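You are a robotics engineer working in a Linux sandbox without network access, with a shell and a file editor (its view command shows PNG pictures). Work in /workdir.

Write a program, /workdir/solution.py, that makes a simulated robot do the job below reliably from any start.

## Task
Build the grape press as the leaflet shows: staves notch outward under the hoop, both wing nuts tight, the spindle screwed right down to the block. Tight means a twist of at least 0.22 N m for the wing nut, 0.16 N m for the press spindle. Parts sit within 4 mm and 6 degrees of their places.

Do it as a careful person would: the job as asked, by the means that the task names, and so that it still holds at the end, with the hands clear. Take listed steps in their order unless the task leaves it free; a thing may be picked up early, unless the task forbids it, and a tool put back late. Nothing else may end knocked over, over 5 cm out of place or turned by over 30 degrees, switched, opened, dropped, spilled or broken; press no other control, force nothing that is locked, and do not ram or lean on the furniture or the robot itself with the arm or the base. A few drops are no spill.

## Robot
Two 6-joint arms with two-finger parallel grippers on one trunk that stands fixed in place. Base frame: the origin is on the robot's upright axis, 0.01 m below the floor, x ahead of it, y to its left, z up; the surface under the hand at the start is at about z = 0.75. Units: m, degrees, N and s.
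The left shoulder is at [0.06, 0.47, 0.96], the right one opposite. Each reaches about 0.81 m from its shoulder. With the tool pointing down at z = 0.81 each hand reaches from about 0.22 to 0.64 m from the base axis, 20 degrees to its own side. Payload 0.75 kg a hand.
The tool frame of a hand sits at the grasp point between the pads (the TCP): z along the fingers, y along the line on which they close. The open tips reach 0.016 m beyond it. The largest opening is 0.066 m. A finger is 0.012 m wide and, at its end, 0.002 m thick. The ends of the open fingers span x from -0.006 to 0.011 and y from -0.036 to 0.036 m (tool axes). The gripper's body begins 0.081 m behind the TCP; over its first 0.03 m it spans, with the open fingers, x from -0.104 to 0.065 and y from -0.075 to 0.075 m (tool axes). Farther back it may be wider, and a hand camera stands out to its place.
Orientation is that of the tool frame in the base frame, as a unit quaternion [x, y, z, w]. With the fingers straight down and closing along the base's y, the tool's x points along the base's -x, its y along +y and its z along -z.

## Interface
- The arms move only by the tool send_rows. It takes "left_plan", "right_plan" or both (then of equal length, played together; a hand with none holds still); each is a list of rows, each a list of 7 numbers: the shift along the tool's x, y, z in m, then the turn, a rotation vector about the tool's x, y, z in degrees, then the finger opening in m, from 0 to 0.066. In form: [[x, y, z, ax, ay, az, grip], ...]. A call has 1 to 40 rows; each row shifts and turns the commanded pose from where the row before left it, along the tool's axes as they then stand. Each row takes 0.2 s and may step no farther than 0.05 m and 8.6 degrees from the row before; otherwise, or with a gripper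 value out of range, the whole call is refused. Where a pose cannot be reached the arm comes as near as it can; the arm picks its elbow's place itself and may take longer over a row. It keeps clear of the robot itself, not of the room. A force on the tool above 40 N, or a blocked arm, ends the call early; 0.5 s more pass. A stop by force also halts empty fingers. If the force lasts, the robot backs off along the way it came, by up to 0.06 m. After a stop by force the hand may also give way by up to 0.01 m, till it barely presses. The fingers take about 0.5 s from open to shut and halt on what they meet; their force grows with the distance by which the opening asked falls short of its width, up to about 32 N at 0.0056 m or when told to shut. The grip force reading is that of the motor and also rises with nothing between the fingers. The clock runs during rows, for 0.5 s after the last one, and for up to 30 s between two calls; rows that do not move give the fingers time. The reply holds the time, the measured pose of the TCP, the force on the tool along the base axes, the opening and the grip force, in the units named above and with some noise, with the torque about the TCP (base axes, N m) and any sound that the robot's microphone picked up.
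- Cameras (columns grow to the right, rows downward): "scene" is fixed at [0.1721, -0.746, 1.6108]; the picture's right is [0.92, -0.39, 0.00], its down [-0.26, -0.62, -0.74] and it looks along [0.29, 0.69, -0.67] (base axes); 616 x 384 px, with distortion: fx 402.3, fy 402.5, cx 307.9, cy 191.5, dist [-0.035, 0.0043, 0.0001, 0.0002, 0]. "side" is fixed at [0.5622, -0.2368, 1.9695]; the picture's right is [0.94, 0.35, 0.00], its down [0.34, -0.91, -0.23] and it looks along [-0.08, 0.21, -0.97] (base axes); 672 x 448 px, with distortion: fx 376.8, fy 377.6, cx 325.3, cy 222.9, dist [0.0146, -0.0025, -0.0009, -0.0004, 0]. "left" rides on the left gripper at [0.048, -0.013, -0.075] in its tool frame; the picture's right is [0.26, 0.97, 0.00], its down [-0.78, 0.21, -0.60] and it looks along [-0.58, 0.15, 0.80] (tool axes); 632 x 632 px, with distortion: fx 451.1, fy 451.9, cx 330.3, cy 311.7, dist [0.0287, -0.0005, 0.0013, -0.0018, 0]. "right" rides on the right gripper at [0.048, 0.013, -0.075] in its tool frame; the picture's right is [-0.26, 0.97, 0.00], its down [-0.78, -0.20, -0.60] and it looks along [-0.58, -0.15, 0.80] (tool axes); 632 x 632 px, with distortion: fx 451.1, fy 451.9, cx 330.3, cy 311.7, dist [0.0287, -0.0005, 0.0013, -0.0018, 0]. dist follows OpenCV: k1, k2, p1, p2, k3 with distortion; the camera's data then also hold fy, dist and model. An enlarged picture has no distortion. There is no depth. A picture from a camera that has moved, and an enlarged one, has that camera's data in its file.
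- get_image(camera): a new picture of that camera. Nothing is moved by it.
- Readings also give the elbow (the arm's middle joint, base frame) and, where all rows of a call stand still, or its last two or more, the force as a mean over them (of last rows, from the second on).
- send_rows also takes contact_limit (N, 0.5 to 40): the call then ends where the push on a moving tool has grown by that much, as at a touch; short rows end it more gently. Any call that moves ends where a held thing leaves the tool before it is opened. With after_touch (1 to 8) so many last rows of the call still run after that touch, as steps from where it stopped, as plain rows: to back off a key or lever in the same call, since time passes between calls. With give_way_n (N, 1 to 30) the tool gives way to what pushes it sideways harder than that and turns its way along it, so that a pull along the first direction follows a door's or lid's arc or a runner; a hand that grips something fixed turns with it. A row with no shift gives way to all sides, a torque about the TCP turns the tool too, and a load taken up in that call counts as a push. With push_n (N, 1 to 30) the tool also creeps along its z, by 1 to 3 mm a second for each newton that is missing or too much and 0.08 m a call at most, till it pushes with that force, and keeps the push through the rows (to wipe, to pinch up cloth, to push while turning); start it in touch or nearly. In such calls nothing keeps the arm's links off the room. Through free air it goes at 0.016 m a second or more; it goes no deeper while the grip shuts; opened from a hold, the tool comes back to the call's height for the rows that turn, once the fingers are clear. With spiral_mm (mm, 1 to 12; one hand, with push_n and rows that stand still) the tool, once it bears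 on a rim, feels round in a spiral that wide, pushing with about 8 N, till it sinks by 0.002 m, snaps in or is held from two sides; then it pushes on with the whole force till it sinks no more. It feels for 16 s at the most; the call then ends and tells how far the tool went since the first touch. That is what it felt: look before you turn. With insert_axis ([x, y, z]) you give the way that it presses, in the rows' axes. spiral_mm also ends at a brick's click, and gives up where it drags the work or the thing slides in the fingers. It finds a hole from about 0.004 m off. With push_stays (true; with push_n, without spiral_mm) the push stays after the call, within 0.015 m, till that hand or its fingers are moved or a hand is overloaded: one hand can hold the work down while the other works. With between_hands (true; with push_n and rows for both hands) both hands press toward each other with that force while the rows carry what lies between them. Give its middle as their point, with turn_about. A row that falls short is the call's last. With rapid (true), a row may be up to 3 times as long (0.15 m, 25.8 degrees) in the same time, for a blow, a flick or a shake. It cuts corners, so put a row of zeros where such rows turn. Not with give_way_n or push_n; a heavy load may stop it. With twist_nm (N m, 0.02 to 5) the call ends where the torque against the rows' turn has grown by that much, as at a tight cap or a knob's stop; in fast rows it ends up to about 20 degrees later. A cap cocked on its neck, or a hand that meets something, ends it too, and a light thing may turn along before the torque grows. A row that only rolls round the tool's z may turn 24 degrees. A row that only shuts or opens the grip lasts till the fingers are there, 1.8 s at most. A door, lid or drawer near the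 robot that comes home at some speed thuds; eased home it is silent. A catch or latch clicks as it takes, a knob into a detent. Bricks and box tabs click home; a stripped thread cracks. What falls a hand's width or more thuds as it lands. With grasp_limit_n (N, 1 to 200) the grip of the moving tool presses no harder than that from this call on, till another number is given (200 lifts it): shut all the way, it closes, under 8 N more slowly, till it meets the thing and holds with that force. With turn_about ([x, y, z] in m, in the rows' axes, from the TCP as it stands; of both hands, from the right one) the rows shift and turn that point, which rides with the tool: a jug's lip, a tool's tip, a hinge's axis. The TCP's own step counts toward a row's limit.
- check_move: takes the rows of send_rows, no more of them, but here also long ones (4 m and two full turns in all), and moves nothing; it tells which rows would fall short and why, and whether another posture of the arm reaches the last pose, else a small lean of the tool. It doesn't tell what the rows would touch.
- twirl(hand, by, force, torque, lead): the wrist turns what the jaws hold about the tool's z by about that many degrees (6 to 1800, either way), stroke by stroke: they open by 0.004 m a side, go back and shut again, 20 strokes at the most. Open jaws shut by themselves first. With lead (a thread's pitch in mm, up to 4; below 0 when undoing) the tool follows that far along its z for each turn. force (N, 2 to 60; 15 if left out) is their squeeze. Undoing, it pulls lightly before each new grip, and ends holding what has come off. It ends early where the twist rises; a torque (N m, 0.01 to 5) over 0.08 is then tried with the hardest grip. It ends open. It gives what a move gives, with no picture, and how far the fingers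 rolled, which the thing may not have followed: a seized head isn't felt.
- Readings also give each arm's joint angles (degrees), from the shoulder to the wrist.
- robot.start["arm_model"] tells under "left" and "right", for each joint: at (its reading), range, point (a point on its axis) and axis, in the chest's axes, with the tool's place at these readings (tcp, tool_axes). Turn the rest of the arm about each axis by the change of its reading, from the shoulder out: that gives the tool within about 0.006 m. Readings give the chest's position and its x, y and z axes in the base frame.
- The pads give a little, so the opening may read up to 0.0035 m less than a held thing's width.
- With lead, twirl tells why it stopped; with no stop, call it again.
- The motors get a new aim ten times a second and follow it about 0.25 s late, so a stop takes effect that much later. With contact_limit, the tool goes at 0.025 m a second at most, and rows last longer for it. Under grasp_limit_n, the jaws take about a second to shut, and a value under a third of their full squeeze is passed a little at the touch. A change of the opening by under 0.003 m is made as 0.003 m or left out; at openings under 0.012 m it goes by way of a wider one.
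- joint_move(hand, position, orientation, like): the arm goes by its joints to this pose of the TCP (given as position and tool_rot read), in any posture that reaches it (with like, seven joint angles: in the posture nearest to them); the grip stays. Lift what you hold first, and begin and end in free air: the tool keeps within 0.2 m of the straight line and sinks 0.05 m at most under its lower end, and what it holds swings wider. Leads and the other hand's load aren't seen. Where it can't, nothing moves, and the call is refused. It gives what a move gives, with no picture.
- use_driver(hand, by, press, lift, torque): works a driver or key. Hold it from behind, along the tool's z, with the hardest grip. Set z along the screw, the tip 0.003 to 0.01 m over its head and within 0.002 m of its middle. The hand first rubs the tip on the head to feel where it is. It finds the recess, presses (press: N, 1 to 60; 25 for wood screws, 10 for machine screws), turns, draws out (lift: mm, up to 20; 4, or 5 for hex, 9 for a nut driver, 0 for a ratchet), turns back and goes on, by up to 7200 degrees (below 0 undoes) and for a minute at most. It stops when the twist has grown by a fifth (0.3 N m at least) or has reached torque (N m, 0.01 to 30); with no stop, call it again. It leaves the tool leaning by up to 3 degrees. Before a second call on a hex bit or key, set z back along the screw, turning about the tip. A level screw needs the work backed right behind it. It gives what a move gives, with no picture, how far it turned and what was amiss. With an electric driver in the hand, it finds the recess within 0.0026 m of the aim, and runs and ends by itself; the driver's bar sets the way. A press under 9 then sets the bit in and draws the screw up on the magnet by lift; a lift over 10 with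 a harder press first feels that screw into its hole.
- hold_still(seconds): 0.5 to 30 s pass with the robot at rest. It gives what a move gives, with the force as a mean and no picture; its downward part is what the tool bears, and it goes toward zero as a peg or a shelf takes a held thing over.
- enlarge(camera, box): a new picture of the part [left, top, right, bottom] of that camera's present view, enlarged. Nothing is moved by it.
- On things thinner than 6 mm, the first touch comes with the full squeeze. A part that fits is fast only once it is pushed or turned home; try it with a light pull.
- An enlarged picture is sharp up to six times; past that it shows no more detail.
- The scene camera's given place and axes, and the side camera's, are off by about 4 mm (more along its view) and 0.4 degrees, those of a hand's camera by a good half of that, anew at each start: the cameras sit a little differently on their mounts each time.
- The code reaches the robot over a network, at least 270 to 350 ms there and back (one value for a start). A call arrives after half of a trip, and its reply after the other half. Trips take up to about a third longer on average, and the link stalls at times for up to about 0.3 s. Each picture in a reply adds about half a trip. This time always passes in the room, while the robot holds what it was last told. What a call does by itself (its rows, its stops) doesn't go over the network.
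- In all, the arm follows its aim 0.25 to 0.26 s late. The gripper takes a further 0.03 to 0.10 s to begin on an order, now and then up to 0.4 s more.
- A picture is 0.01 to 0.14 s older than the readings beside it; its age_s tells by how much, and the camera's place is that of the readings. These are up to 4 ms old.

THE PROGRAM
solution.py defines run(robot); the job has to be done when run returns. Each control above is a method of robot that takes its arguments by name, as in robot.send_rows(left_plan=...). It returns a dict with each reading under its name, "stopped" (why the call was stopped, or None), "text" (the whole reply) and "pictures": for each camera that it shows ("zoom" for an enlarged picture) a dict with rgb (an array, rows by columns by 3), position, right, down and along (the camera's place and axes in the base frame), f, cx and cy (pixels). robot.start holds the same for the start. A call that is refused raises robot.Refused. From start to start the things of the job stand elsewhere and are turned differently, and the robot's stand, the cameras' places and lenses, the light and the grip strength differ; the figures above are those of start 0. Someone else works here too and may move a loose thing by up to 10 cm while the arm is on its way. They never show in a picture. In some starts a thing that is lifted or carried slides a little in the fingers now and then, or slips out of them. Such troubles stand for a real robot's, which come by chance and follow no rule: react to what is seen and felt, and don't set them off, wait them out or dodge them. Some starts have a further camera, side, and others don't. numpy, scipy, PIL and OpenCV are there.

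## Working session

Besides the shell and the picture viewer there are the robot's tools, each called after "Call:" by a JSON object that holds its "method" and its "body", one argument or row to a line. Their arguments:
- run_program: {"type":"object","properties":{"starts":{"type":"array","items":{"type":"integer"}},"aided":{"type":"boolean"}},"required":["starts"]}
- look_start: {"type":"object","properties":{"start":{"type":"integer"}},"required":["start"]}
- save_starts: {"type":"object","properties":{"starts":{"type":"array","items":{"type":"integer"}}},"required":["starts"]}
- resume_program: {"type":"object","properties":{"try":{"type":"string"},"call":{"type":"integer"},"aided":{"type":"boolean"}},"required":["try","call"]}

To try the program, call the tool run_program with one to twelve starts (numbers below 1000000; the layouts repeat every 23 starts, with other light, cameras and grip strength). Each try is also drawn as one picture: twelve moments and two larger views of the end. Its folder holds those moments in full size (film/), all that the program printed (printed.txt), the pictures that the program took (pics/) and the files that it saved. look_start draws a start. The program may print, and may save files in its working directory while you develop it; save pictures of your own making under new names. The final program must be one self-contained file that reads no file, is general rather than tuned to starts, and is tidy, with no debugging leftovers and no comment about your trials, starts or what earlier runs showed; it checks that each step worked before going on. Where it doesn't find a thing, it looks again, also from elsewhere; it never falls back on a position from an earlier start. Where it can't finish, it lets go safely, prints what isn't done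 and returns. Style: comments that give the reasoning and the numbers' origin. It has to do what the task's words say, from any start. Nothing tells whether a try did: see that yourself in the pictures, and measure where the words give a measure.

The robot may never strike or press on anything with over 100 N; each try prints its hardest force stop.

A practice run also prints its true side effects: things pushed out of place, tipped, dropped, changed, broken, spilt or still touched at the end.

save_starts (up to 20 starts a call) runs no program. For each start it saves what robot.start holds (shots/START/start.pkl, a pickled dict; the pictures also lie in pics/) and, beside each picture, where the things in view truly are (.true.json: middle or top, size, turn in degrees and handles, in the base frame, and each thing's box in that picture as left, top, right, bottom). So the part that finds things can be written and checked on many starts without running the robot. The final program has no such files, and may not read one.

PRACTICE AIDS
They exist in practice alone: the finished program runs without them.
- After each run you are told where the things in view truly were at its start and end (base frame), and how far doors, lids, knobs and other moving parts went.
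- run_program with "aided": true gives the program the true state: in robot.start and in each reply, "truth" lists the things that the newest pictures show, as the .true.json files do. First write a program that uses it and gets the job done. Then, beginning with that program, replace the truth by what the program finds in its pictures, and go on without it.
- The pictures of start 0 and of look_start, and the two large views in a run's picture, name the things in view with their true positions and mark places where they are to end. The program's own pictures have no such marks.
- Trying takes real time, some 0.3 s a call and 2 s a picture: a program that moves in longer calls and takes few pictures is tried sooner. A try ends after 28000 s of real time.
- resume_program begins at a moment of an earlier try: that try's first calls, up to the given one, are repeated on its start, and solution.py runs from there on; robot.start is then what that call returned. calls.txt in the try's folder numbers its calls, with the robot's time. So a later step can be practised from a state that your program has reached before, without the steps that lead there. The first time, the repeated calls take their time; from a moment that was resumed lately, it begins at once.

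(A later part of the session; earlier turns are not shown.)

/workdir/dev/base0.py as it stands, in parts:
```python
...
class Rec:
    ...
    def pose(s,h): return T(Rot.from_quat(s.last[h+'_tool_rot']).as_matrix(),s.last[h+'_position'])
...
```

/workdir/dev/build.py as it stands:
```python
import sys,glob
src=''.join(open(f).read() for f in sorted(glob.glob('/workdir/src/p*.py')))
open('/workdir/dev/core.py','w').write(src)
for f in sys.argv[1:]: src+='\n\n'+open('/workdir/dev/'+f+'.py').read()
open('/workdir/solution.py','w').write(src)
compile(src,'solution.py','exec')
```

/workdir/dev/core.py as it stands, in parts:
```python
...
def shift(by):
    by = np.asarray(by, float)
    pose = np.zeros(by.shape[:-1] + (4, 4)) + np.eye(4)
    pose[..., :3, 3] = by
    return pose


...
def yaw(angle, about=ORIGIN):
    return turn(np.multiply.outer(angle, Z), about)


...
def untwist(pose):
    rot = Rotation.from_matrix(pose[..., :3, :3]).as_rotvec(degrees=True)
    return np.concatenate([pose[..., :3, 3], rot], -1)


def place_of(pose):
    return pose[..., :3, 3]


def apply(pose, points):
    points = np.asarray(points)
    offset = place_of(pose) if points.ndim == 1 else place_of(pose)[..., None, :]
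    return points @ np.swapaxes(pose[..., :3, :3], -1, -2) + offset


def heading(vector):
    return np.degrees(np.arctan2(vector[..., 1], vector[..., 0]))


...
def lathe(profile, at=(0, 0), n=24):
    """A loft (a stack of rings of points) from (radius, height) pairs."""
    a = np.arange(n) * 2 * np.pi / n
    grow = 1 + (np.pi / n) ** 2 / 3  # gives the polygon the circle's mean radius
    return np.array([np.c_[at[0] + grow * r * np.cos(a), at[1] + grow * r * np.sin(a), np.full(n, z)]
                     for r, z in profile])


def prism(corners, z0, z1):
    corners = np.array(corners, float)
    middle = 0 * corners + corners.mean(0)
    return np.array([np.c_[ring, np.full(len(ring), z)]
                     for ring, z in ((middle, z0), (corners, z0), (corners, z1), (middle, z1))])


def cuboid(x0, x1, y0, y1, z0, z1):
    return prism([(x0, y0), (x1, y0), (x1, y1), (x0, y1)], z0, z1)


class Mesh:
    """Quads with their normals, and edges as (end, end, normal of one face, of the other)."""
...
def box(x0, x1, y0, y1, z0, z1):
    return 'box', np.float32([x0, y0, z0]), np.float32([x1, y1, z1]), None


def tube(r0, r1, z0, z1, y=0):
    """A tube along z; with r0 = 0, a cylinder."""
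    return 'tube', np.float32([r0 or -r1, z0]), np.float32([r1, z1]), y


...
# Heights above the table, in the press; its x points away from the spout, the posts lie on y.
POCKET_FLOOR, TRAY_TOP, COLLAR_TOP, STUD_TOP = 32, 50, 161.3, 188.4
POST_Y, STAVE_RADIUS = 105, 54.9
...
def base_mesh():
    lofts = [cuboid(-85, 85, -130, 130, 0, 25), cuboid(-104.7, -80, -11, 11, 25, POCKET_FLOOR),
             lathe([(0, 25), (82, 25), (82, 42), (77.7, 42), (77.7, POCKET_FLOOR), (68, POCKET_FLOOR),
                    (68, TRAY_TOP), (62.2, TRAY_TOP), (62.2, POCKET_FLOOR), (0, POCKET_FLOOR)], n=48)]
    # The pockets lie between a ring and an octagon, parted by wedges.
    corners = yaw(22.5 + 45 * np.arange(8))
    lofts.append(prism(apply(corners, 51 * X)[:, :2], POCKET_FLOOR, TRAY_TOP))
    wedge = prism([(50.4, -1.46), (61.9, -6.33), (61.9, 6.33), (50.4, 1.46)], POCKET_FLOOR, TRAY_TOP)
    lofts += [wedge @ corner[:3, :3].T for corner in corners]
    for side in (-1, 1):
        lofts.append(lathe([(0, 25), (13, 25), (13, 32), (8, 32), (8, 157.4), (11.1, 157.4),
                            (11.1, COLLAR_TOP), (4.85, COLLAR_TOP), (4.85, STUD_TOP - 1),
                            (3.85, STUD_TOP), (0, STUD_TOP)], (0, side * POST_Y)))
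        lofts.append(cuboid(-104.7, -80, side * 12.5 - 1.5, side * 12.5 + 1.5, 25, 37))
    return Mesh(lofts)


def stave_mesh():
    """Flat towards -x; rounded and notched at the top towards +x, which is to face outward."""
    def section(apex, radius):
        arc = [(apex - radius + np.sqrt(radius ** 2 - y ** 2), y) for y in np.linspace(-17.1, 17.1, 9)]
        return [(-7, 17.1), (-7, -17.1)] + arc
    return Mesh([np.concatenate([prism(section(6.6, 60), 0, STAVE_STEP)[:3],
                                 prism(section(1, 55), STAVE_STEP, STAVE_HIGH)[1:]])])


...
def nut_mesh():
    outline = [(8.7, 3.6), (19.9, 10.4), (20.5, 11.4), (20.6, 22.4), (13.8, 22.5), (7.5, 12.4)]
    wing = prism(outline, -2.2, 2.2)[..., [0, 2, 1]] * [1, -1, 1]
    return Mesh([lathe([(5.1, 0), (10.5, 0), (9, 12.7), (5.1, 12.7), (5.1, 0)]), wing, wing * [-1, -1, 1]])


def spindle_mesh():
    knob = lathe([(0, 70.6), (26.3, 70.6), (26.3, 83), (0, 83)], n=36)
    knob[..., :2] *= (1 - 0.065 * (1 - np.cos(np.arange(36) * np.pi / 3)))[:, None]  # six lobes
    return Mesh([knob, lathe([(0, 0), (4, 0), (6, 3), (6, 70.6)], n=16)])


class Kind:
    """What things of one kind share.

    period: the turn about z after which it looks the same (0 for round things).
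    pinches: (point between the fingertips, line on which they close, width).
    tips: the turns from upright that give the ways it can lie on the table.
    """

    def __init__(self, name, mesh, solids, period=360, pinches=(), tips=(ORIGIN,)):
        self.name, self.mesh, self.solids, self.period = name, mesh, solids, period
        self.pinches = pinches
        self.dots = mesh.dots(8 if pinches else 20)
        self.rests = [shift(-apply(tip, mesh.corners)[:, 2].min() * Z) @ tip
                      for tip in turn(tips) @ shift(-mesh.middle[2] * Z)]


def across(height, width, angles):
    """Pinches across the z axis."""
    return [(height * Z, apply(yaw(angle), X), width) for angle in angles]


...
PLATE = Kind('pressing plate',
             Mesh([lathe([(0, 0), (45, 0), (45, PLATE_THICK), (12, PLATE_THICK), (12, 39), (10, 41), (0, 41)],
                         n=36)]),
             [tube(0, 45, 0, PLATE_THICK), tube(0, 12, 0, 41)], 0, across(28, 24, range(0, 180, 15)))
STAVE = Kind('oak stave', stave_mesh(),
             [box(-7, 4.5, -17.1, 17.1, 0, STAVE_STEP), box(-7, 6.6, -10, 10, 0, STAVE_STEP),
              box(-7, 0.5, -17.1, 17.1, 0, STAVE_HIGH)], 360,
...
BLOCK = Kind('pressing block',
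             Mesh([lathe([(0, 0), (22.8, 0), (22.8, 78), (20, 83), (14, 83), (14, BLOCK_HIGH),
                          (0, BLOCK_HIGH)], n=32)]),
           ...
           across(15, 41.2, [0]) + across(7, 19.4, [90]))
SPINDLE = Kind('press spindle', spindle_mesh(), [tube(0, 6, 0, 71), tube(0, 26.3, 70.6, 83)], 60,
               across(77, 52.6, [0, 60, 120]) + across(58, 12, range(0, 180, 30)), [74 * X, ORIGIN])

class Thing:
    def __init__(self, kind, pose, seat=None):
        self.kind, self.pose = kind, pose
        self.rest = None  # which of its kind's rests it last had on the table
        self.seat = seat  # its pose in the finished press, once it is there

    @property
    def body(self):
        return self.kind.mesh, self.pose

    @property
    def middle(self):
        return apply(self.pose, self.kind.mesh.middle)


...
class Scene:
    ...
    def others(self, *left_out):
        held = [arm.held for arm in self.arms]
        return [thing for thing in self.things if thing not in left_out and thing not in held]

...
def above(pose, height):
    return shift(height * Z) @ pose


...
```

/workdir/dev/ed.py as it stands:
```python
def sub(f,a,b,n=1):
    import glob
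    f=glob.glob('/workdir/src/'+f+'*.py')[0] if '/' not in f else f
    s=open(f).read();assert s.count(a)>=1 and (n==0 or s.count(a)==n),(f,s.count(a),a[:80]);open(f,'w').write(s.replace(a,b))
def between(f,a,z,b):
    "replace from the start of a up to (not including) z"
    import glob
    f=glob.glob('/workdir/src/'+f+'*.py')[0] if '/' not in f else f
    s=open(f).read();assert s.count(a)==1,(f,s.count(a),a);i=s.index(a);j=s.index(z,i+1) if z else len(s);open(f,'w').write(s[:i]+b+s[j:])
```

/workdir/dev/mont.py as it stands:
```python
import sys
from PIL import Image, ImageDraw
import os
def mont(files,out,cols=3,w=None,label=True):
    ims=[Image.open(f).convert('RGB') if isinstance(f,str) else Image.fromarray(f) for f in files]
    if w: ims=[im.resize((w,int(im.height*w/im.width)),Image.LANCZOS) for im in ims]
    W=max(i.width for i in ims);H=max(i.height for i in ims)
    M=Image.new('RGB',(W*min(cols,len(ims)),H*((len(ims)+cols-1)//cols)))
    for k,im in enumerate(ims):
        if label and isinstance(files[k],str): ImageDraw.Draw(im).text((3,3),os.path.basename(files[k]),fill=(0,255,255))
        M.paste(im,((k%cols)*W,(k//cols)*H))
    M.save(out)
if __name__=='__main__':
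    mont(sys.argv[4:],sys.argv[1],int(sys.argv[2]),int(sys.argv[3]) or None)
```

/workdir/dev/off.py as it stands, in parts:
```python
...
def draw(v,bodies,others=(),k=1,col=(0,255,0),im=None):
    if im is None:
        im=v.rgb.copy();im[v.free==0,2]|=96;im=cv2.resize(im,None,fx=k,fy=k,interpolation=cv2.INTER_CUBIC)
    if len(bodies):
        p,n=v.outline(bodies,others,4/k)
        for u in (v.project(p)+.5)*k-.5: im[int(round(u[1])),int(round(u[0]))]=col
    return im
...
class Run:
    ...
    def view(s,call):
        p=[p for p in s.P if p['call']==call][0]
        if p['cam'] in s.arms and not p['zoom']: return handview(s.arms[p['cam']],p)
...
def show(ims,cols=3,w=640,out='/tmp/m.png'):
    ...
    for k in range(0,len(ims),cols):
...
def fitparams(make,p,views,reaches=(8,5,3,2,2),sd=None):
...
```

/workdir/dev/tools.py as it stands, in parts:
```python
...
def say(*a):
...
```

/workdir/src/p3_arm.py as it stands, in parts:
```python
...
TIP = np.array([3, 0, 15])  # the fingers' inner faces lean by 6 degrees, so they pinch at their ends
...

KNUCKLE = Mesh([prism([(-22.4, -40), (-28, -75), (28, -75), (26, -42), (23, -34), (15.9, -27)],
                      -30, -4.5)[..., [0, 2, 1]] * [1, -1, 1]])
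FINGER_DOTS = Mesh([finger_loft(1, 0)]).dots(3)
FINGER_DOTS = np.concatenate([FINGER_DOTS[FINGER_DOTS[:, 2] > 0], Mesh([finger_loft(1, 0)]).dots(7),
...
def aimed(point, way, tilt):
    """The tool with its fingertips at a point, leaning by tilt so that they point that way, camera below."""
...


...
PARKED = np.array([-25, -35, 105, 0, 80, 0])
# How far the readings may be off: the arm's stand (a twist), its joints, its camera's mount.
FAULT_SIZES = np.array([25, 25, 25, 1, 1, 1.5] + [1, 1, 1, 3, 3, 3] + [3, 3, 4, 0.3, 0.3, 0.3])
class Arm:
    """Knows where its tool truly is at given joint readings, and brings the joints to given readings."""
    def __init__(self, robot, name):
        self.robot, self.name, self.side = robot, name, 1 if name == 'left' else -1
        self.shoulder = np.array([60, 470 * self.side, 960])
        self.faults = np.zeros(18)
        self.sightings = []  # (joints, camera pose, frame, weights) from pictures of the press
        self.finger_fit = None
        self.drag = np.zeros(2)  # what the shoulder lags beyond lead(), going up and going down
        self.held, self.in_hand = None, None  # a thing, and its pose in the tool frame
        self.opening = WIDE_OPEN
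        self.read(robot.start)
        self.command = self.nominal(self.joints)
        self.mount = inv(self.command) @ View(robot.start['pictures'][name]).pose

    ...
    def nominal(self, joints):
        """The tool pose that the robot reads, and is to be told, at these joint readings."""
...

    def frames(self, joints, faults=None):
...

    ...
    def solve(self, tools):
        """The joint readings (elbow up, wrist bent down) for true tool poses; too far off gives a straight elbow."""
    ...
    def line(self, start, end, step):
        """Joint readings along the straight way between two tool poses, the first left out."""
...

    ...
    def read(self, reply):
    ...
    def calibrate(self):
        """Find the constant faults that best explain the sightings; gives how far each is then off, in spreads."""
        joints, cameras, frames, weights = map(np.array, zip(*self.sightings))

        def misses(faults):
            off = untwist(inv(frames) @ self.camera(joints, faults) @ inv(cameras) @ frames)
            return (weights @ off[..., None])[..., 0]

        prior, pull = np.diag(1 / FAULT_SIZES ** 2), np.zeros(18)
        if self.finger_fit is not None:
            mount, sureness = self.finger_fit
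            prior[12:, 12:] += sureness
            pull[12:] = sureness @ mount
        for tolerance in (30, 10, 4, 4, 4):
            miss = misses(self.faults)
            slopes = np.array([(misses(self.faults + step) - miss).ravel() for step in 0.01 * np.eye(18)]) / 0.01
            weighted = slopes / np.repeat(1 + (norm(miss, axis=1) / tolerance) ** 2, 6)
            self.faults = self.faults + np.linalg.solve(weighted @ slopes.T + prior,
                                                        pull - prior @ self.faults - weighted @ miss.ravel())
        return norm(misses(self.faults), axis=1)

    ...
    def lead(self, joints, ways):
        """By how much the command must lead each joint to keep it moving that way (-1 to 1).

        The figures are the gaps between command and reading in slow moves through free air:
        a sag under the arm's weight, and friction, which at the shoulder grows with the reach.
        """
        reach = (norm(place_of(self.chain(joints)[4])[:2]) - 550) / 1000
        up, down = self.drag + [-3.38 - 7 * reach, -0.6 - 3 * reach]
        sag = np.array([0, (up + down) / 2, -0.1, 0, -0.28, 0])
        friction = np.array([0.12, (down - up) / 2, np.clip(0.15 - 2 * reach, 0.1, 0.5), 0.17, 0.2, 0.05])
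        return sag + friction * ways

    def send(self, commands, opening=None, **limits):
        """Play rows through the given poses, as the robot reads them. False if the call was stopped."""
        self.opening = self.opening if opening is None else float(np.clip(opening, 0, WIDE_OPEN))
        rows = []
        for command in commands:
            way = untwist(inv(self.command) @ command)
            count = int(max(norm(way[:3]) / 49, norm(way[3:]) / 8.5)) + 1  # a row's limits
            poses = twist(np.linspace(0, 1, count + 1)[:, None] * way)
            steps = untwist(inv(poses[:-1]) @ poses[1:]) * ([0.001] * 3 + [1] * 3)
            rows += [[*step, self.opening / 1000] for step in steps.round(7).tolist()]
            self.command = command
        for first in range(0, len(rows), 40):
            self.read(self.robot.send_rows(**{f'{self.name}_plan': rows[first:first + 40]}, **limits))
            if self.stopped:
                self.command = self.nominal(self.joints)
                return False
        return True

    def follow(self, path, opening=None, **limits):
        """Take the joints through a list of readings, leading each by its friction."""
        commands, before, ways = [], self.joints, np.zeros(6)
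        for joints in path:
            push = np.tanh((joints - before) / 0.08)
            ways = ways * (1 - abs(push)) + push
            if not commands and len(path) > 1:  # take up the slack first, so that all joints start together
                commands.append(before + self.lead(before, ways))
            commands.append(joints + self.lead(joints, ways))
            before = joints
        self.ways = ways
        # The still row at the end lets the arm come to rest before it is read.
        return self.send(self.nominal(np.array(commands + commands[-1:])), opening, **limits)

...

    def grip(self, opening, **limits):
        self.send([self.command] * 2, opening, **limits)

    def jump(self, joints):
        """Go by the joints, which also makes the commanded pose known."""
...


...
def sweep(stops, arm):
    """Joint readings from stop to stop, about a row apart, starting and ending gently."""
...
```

View /tmp/m.png

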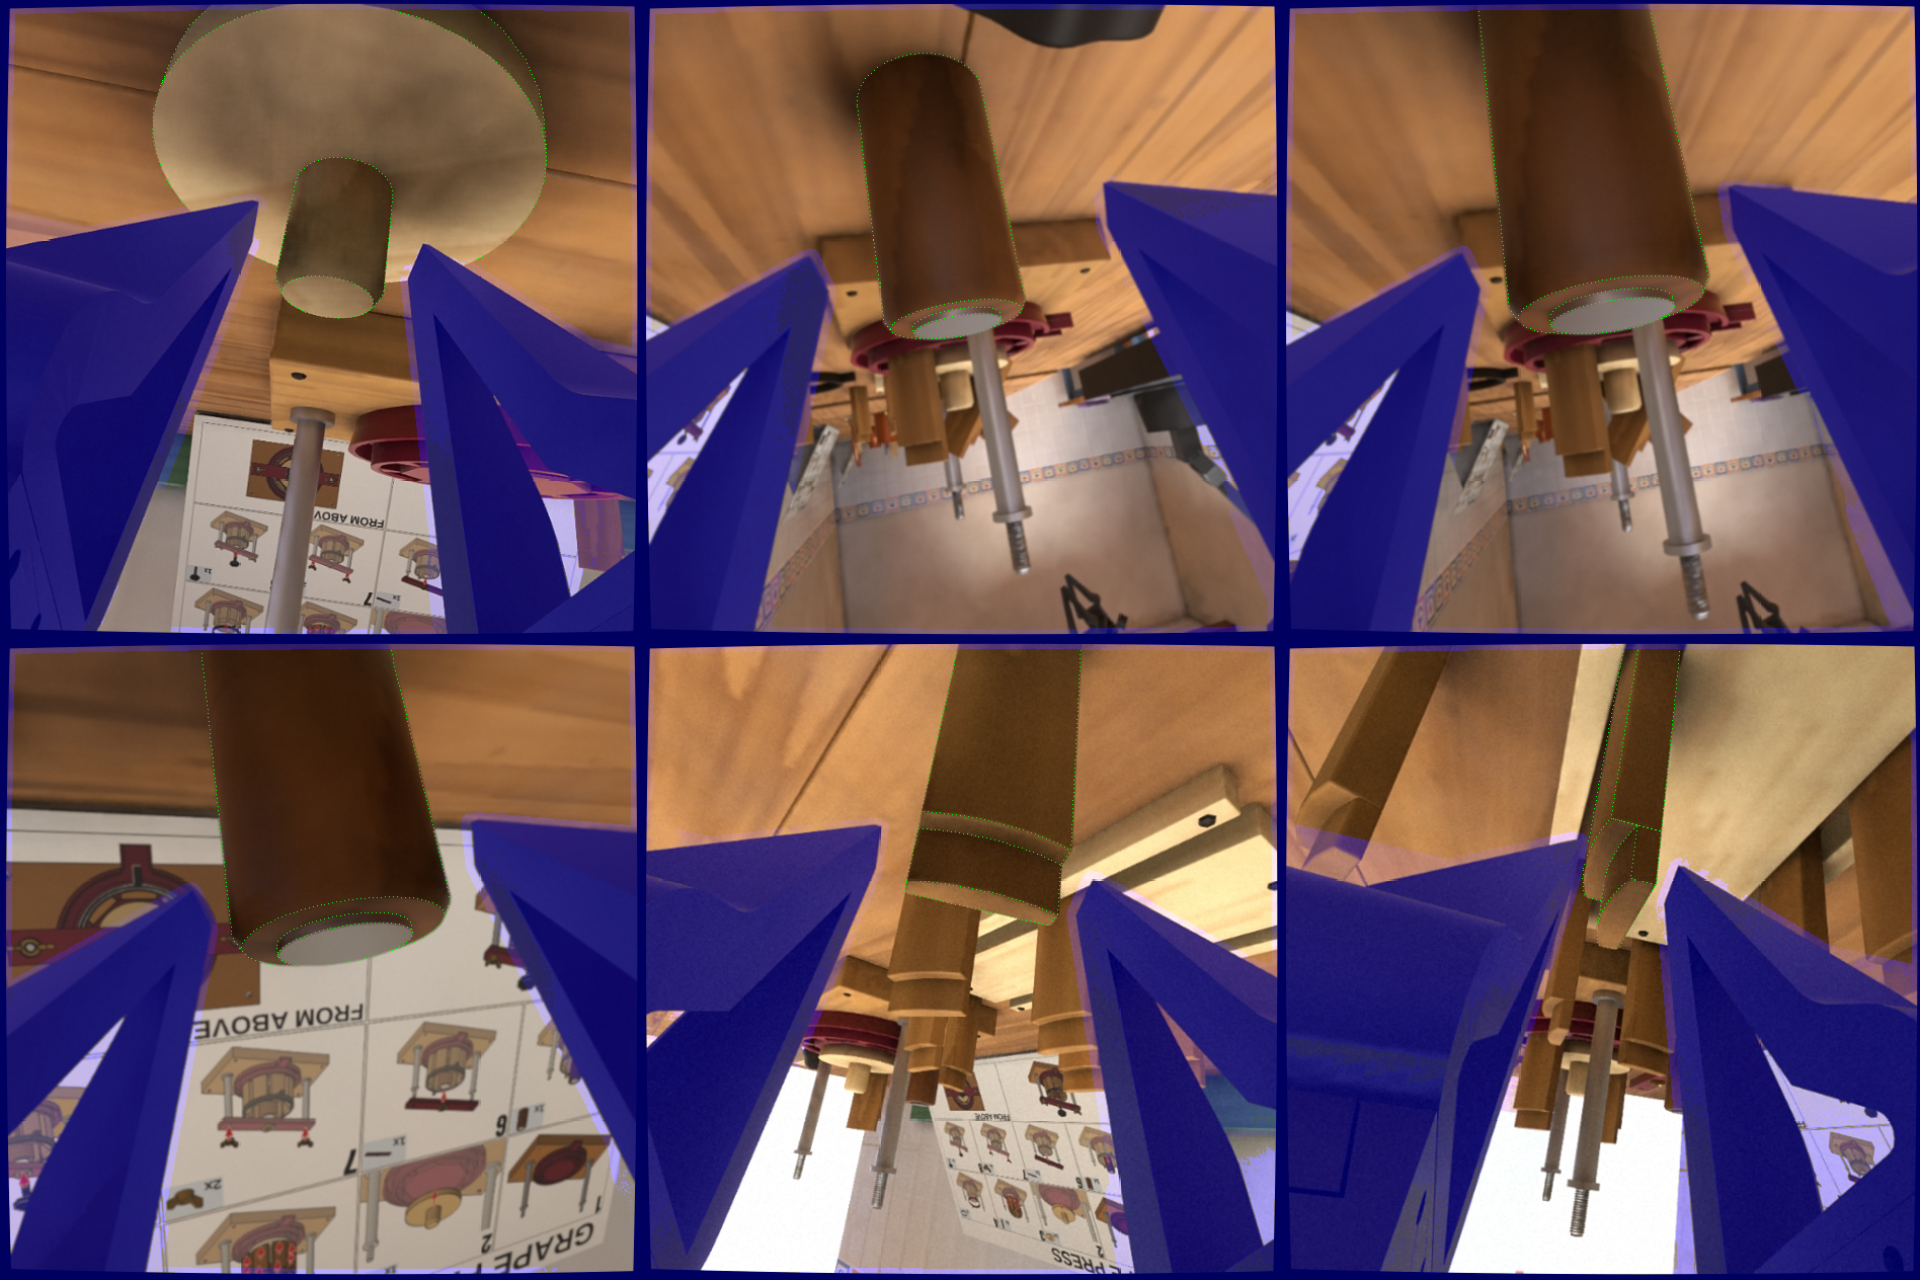

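```bash
cd /workdir && cat > /tmp/d.py <<'E'
import sys;sys.path.insert(0,'/workdir/dev')
from off import *
R=Run('012_start0');S=Run('012_start13');T=R.base[2,3]-4
def at(R,x,y,a=0,z=0): return shift([x,y,R.base[2,3]-4+z])@yaw(a)
def back(v,u,z):
    u=np.array(u,float)*v.size[0]/640;d=np.c_[(u-v.centre)/v.f,np.ones(len(u))]@v.pose[:3,:3].T;o=place_of(v.pose);return (o+d*((T+z-o[2])/d[:,2:]))[:,:2].round()
print(back(R.view(12),[(440,226),(521,257),(410,215),(422,219),(538,264),(550,269)],15),back(R.view(23),[(82,210),(150,203),(293,162)],15),back(R.view(367),[(293,120),(396,82),(258,42)],30))
rk=lambda p:Mesh([cuboid(-p[0],p[0],-p[3],p[3],1,p[4]),cuboid(p[1],p[2],-p[3],p[3],1,p[4]),cuboid(-p[2],-p[1],-p[3],p[3],1,p[4])])
ims=[]
V=[R.view(k) for k in(11,12,15,16,19,20,23,24,40,156)]
mk=lambda p,k:([(rk(p),at(R,*p[5:8]))],[])
p=fitparams(mk,[38,54,66,118,15,509,325,-1.2],V,(14,10,6,4,3,2,2));ims+=[draw(V[k],*mk(p,k)) for k in(1,6,9)]
ims+=[S.view(k).rgb for k in (13,14,15,21,22,23)]
show(ims)
E
rm -f /tmp/m.png; time OMP_NUM_THREADS=1 python3 /tmp/d.py
```

```text
[[474. 488.]
 [548. 487.]
 [446. 488.]
 [457. 488.]
 [563. 486.]
 [574. 485.]] [[471. 242.]
 [536. 228.]
 [693. 238.]] [[ 568. -325.]
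 [ 570. -267.]
 [ 525. -323.]]
sup 0.58 p [ 37.06  52.87  64.79 111.97  18.3  507.45 323.5   -1.14] sd [0.04 0.04 0.03 0.32 0.12 0.02 0.33 0.02]
real	0m1.398s
user	0m1.325s
sys	0m0.104s
```

View /tmp/m.png

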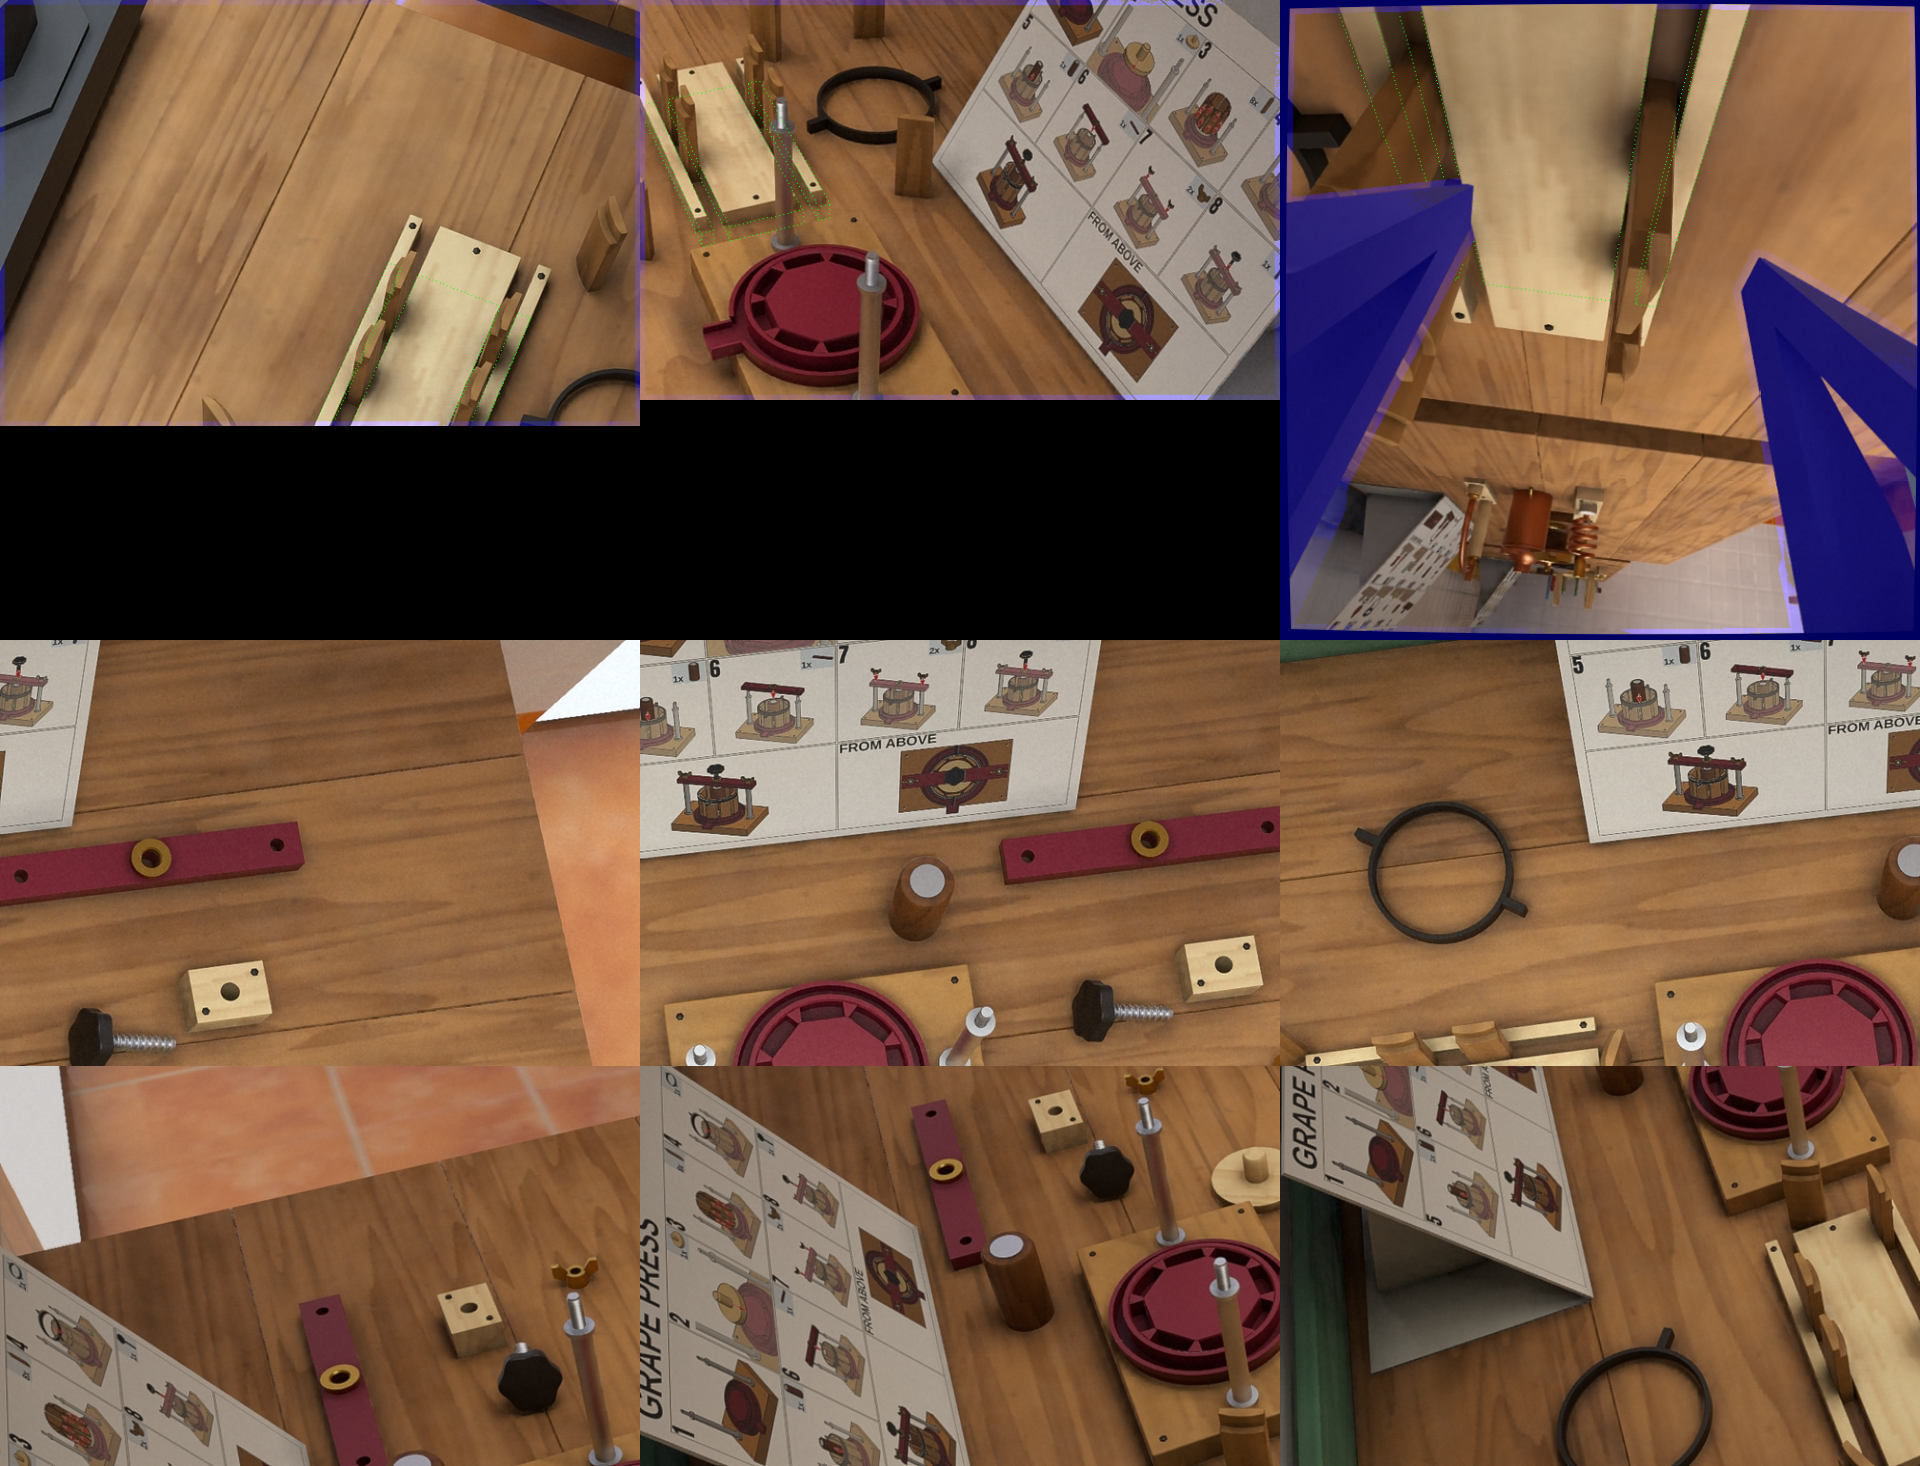

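```bash
cd /workdir && cat > /tmp/d.py <<'E'
import sys;sys.path.insert(0,'/workdir/dev')
from off import *
R=Run('012_start0');S=Run('012_start13');T=S.base[2,3]-4
def at(R,x,y,a=0,z=0): return shift([x,y,R.base[2,3]-4+z])@yaw(a)
def back(v,u,z):
    u=np.array(u,float)*v.size[0]/640;d=np.c_[(u-v.centre)/v.f,np.ones(len(u))]@v.pose[:3,:3].T;o=place_of(v.pose);return (o+d*((T+z-o[2])/d[:,2:]))[:,:2].round()
a,b=back(S.view(15),[(311,203)],0)[0],back(S.view(14),[(436,169)],0)[0];print(a,b)
rk=lambda p:Mesh([cuboid(-p[0],p[0],-p[3],p[3],1,p[4]),cuboid(p[1],p[2],-p[3],p[3],1,p[4]),cuboid(-p[2],-p[1],-p[3],p[3],1,p[4])])
ims=[]
V=[R.view(k) for k in(11,12,15,16,19,20,23,24,40,156)]
mk=lambda p,k:([(rk(p),at(R,*p[5:8]))],[])
p=fitparams(mk,[37,53,65,127,18,508,359,-1.2],V,(10,6,4,3,2,2));ims+=[draw(V[k],*mk(p,k)) for k in(6,)];print(untwist(inv(R.base)@at(R,*p[5:8])))
hm=lambda p:Mesh([cuboid(-p[0],p[0],-p[1],p[1],1,p[2]),lathe([(p[3]+.1,p[2]+.05),(p[3],p[2]+.05),(p[3],1)])])
V=[R.view(367)]+[S.view(k) for k in(13,14,21,22)];h=back(S.view(13),[(230,351)],30)[0]
mk=lambda p,k:([(hm(p),at(S,*p[7:10]) if k else at(R,*p[4:7]))],[])
p=fitparams(mk,[21,29,30,7.5,547,-295,-2,*h,4],V,(14,10,6,4,3,2,2));ims+=[draw(V[k],*mk(p,k)) for k in(3,)]
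lm=lambda p:Mesh([prism([(0,0),(p[0],0),(p[1],p[2])],-p[3],p[3])[...,[0,2,1]]*[1,-1,1]])
V=[S.view(k) for k in(5,6,13,14,15,21,22,23)]
mk=lambda p,k:([(lm(p),at(S,*p[4:7]))],[])
p=fitparams(mk,[190,150,262,205,*(a+b)/2,heading(a-b)-90],V,(20,14,10,6,4,3,2,2),[50]*7);ims+=[draw(V[k],*mk(p,k)) for k in(7,0,1,3)]
show(ims)
E
rm -f /tmp/m.png; time OMP_NUM_THREADS=1 python3 /tmp/d.py
```

```text
[703. 161.] [ 728. -261.]
sup 0.68 p [ 37.11  52.86  64.8  125.22  18.24 508.19 359.91  -1.16] sd [0.04 0.04 0.03 0.07 0.09 0.02 0.08 0.02]
[ -0.2  310.29  -4.     0.     0.     0.04]
sup 0.87 p [  22.05   30.14   28.37    7.21  548.47 -295.91   -1.27  570.27 -364.67    4.23] sd [0.06 0.07 0.22 0.1  0.13 0.08 0.25 0.08 0.14 0.2 ]
sup 0.64 p [182.81 148.1  268.36 211.14 715.09 -48.37   3.22] sd [0.57 0.24 0.44 0.08 0.07 0.09 0.02]
real	0m1.755s
user	0m1.699s
sys	0m0.088s
```

View /tmp/m.png

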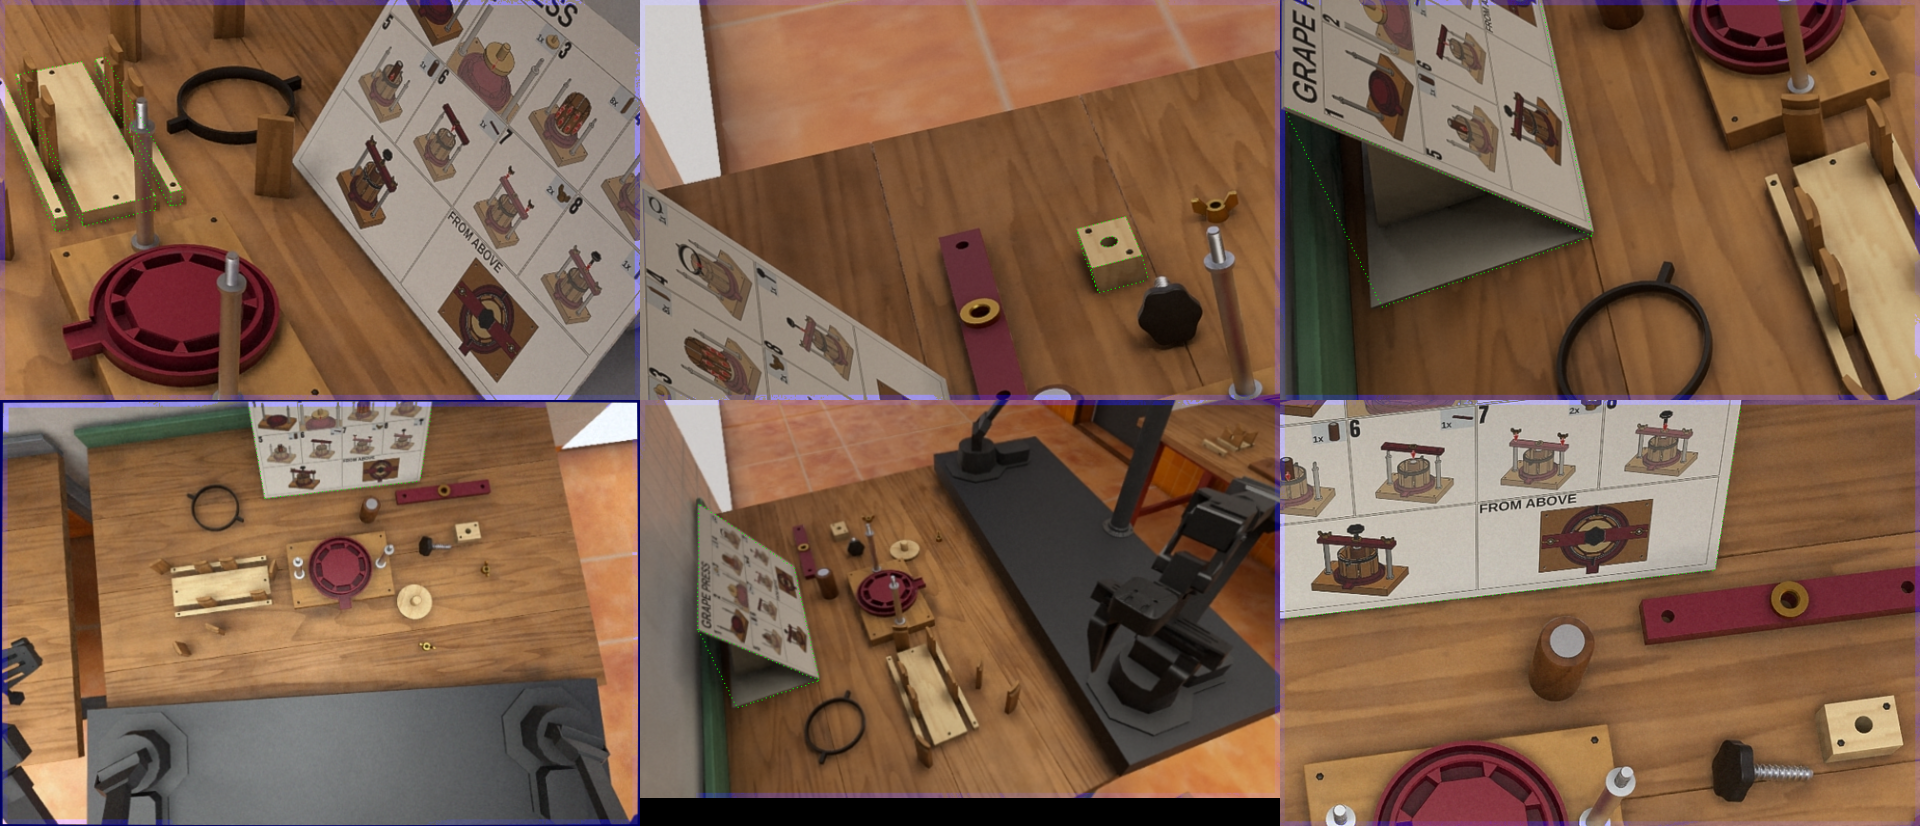

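```bash
cd /workdir && cat > /tmp/e.py <<'E'
import sys;sys.path.insert(0,'/workdir/dev')
from ed import *
between('p1','POCKET_FLOOR, TRAY_TOP, COLLAR_TOP','    # The pockets lie between','''BOARD_TOP, POCKET_FLOOR, TRAY_TOP, COLLAR_TOP, STUD_TOP = 29.2, 36, 53.6, 165.3, 192.4
POST_Y, STAVE_RADIUS = 105, 54.8
# Heights in the parts.
PLATE_THICK, PLATE_HIGH, STAVE_STEP, STAVE_HIGH, BLOCK_HIGH = 11.8, 41, 81, 95, 85.2
BEAM_THICK, BOSS_TOP, KNOB_FOOT, KNOB_TOP, HOLDER_HIGH = 16, 22, 70.6, 83, 28.4


def base_mesh():
    lofts = [cuboid(-85, 85, -130, 130, 1, BOARD_TOP), cuboid(-104.7, -80, -11, 11, BOARD_TOP, POCKET_FLOOR),
             lathe([(0, BOARD_TOP), (82, BOARD_TOP), (82, 45.8), (77.5, 45.8), (77.5, POCKET_FLOOR),
                    (67.9, POCKET_FLOOR), (67.9, TRAY_TOP), (62.1, TRAY_TOP), (62.1, POCKET_FLOOR),
                    (0, POCKET_FLOOR)], n=48)]
''')
sub('p1','apply(corners, 51 * X)','apply(corners, 51.3 * X)')
between('p1','        lofts.append(lathe([(0, 25), (13, 25)','    return Mesh(lofts)','''        lofts.append(lathe([(0, BOARD_TOP), (13, BOARD_TOP), (13, 36), (8, 36), (8, 161.5), (11.1, 161.5),
                            (11.1, COLLAR_TOP), (4.75, COLLAR_TOP), (4.75, STUD_TOP - 1),
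                            (3.85, STUD_TOP), (0, STUD_TOP)], (0, side * POST_Y)))
        lofts.append(cuboid(-104.7, -80, side * 12.5 - 1.5, side * 12.5 + 1.5, BOARD_TOP, 41))
''')
sub('p1','section(6.6, 60), 0, STAVE_STEP','section(7, 57), 1, STAVE_STEP');sub('p1','section(1, 55)','section(1.15, 55)')
sub('p1','box(-7, 6.6, -10','box(-7, 7, -10')
sub('p1','''def cuboid(x0''','''def slab(corners, half_width):
    """A prism along y, from corners in x and z."""
    return prism(corners, -half_width, half_width)[..., [0, 2, 1]] * [1, -1, 1]


def cuboid(x0''')
between('p1','    outline = [(8.7, 3.6)','    return Mesh([lathe([(5.1','''    wing = slab([(8.7, 3.6), (19.9, 10.4), (20.5, 11.4), (20.6, 22.4), (13.8, 22.5), (7.5, 12.4)], 2.2)
''')
between('p3','KNUCKLE = Mesh(','FINGER_DOTS = Mesh','''KNUCKLE = Mesh([slab([(-22.4, -40), (-28, -75), (28, -75), (26, -42), (23, -34), (15.9, -27)], 12.75) + 17.25 * Y])
''')
between('p1','    knob = lathe(','class Kind','''    knob = lathe([(0, KNOB_FOOT), (26.3, KNOB_FOOT), (26.3, KNOB_TOP), (0, KNOB_TOP)], n=36)
    knob[..., :2] *= (1 - 0.065 * (1 - np.cos(np.arange(36) * np.pi / 3)))[:, None]  # six lobes
    return Mesh([knob, lathe([(0, 0), (4, 0), (6, 3), (6, KNOB_FOOT)], n=16)])


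''')
between('p1',"             Mesh([lathe([(0, 0), (45, 0)","STAVE = Kind",'''             Mesh([lathe([(0, 1.2), (45.3, 1.2), (45.3, PLATE_THICK), (12, PLATE_THICK), (12, 37.8),
                          (10.1, PLATE_HIGH), (0, PLATE_HIGH)], n=36)]),
             [tube(0, 45.3, 0, PLATE_THICK), tube(0, 12, 0, PLATE_HIGH)], 0, across(28, 24, range(0, 180, 15)))
''')
sub('p1','(22.8, 78), (20, 83), (14, 83), (14, BLOCK_HIGH)','(22.8, 80.2), (21.1, 83.2), (14.1, 83.2), (14.1, BLOCK_HIGH)')
sub('p1','tube(0, 26.3, 70.6, 83)','tube(0, 26.3, KNOB_FOOT, KNOB_TOP)')
sub('p1','''

class Thing:''','''RACK = Kind('stave rack', Mesh([cuboid(*span, -125, 125, 1, 18) for span in ((-65, -53), (-37, 37), (53, 65))]),
            [box(*span, -125, 125, 0, 20) for span in ((-65, -53), (-37, 37), (53, 65))], 180)
HOLDER = Kind('spindle holder',
              Mesh([cuboid(-22, 22, -30, 30, 1, HOLDER_HIGH),
                    lathe([(7.3, HOLDER_HIGH + 0.05), (7.2, HOLDER_HIGH + 0.05), (7.2, 1)])]),
              [box(-22, 22, -30, 30, 0, 30)], 180)
LEAFLET = Kind('leaflet', Mesh([slab([(0, 0), (3, 0), (151, 268), (148, 268)], 211)]),
               [box(0.55 * z, 193, -211, 211, z, z + 27) for z in range(0, 268, 27)])


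class Thing:''')
between('p3','    def follow(self','    def grip(self','''    def follow(self, path, opening=None, press=0, **limits):
        """Take the joints through a list of readings, leading each by its friction.

        press: newtons with which the shoulder is to bear down beyond that, where something holds it up.
        """
        # In a small move, a joint that stays keeps most of its lead: taking it back jolts the others.
        small = abs(path[-1] - self.joints).max() < 2
        commands, before, ways = [], self.joints, np.clip(self.ways, -0.7, 0.7) * small
        for joints in path:
            push = np.tanh((joints - before) / 0.08)
            ways = ways * (1 - abs(push)) + push
            if press:
                ways[1] = 1
            lead = self.lead(joints, ways) + [0, press * PRESS_LEAD, 0, 0, 0, 0]
            if not commands and len(path) > 1:  # take up the slack first, so that all joints start together
                commands.append(before + lead)
            commands.append(joints + lead)
            before = joints
        self.ways = ways
        # The still row at the end lets the arm come to rest before it is read.
        return self.send(self.nominal(np.array(commands + commands[-1:])), opening, **limits)

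    def travel(self, path, opening=None):
        """Follow a path through free air, and learn from where the joints end how much they lag."""
        arrived = self.follow(path, opening)
        if arrived:
            lag = GAIN * (path[-1] - self.joints)
            # The shoulder's two ways lie far apart and are learnt one by one.
            share = np.ones((2, 6))
            share[:, 1] = self.ways[1] < -0.9, self.ways[1] > 0.9
            self.drag = np.clip(self.drag + share * lag, -1.3, 1)
        return arrived

    def error(self, tool, point):
        """What the tool lacks to a pose: the shift of a point of it, and the turn, in base axes."""
        return np.r_[apply(tool, point) - apply(self.tool, point), untwist(tool @ inv(self.tool))[3:]]

    def nudge(self, tool, point, slack):
        """Joint readings that put a point of the tool over its place, within slack in height and angle.

        Shoulder and elbow stick and jerk, so they are left alone where waist and wrist can do it.
        """
        slopes = np.array([self.error(pose, point) for pose in self.frames(self.joints + 0.1 * np.eye(6))[5]]) / 0.1
        weights, error = np.array([20, 20, 1 / slack[0]] + [1 / slack[1]] * 3), self.error(tool, point)
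        for moving in ([0, 3, 4, 5], [0, 1, 3, 4, 5]):
            step = np.zeros(6)
            step[moving] = np.linalg.lstsq((slopes[moving] * weights).T, error * weights, rcond=None)[0]
            if norm((error - step @ slopes) * weights) < 1 and abs(step).max() < 3:
                return self.joints + step
        return self.solve(tool)

    def settle(self, tool, point=TIP, within=(1, 2, 1), tries=8):
        """Nudge the tool to a pose till a point of it is within so much sideways, in height and in angle."""
        for attempt in range(tries + 1):
            error = self.error(tool, point)
            if np.less([norm(error[:2]), abs(error[2]), norm(error[3:])], within).all():
                return True
            if attempt < tries:
                far = norm(error * [1, 1, 1, 4, 4, 4]) > 10
                self.travel(self.line(self.tool, tool, 10) if far else
                            [self.nudge(tool, point, 0.7 * np.array(within[1:]))])
        return False

''')
between('p3','        up, down = self.drag +','    def send(','''        up = np.array([-0.12, -3.38 - 7 * reach, -0.6, -0.17, -0.48, -0.05]) + self.drag[0]
        down = np.array([0.12, -0.6 - 3 * reach, 0.1, 0.17, -0.08, 0.05]) + self.drag[1]
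        return (up + down) / 2 + (down - up) / 2 * ways

''')
sub('p3',"        self.drag = np.zeros(2)  # what the shoulder lags beyond lead(), going up and going down\n","        self.drag = np.zeros((2, 6))  # what the joints lag beyond the figures in lead(), either way\n        self.ways = np.zeros(6)  # which way each went last\n")
sub('p3','# How far the readings may be off','PRESS_LEAD = 0.3  # degrees at the shoulder for a newton at the tool\nGAIN = 0.5\n# How far the readings may be off')
between('p3','        prior, pull = np.diag','        for tolerance in','        prior = np.diag(1 / FAULT_SIZES ** 2)\n')
sub('p3','pull - prior @','-prior @');sub('p3','        self.finger_fit = None\n','')
E
python3 /tmp/e.py; cat > dev/x2.py <<'E'
@guarded
def run(robot):
    global GAIN
    a=Arm(robot,'right');a.travel(sweep([a.joints,PARKED],a));a.jump(PARKED);rng=np.random.default_rng(0)
    for r,t,w in((700,40,0),(600,25,30)):
      for GAIN in(.6,.3):
        N=[];E=[]
        for i in range(7):
            T=aimed(np.array([60,-470,900])+apply(yaw(-35.),r*X)+rng.normal(0,3,3),-35+w,t);foot=apply(inv(T),apply(T,TIP)-89*Z)
            a.travel(sweep([a.joints,a.solve(above(T,30))],a));n=STATE['n']
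            a.settle(above(T,10),foot,(2,3,2));ok=a.settle(T,foot,(.5,1.2,.8));N.append(STATE['n']-n);e=a.error(T,foot)
            a.follow([a.nudge(above(T,-4),foot,(.5,.8))]);E.append(a.error(above(T,-4),foot)[:3]@yaw(-35.)[:3,:3]);say(r,GAIN,ok,N[-1],e,E[-1],a.drag[1])
        print(r,GAIN,N,np.mean(E,0),np.std(E,0),a.joints)
E
python3 dev/build.py tools x2
```

```text
(no output)
```

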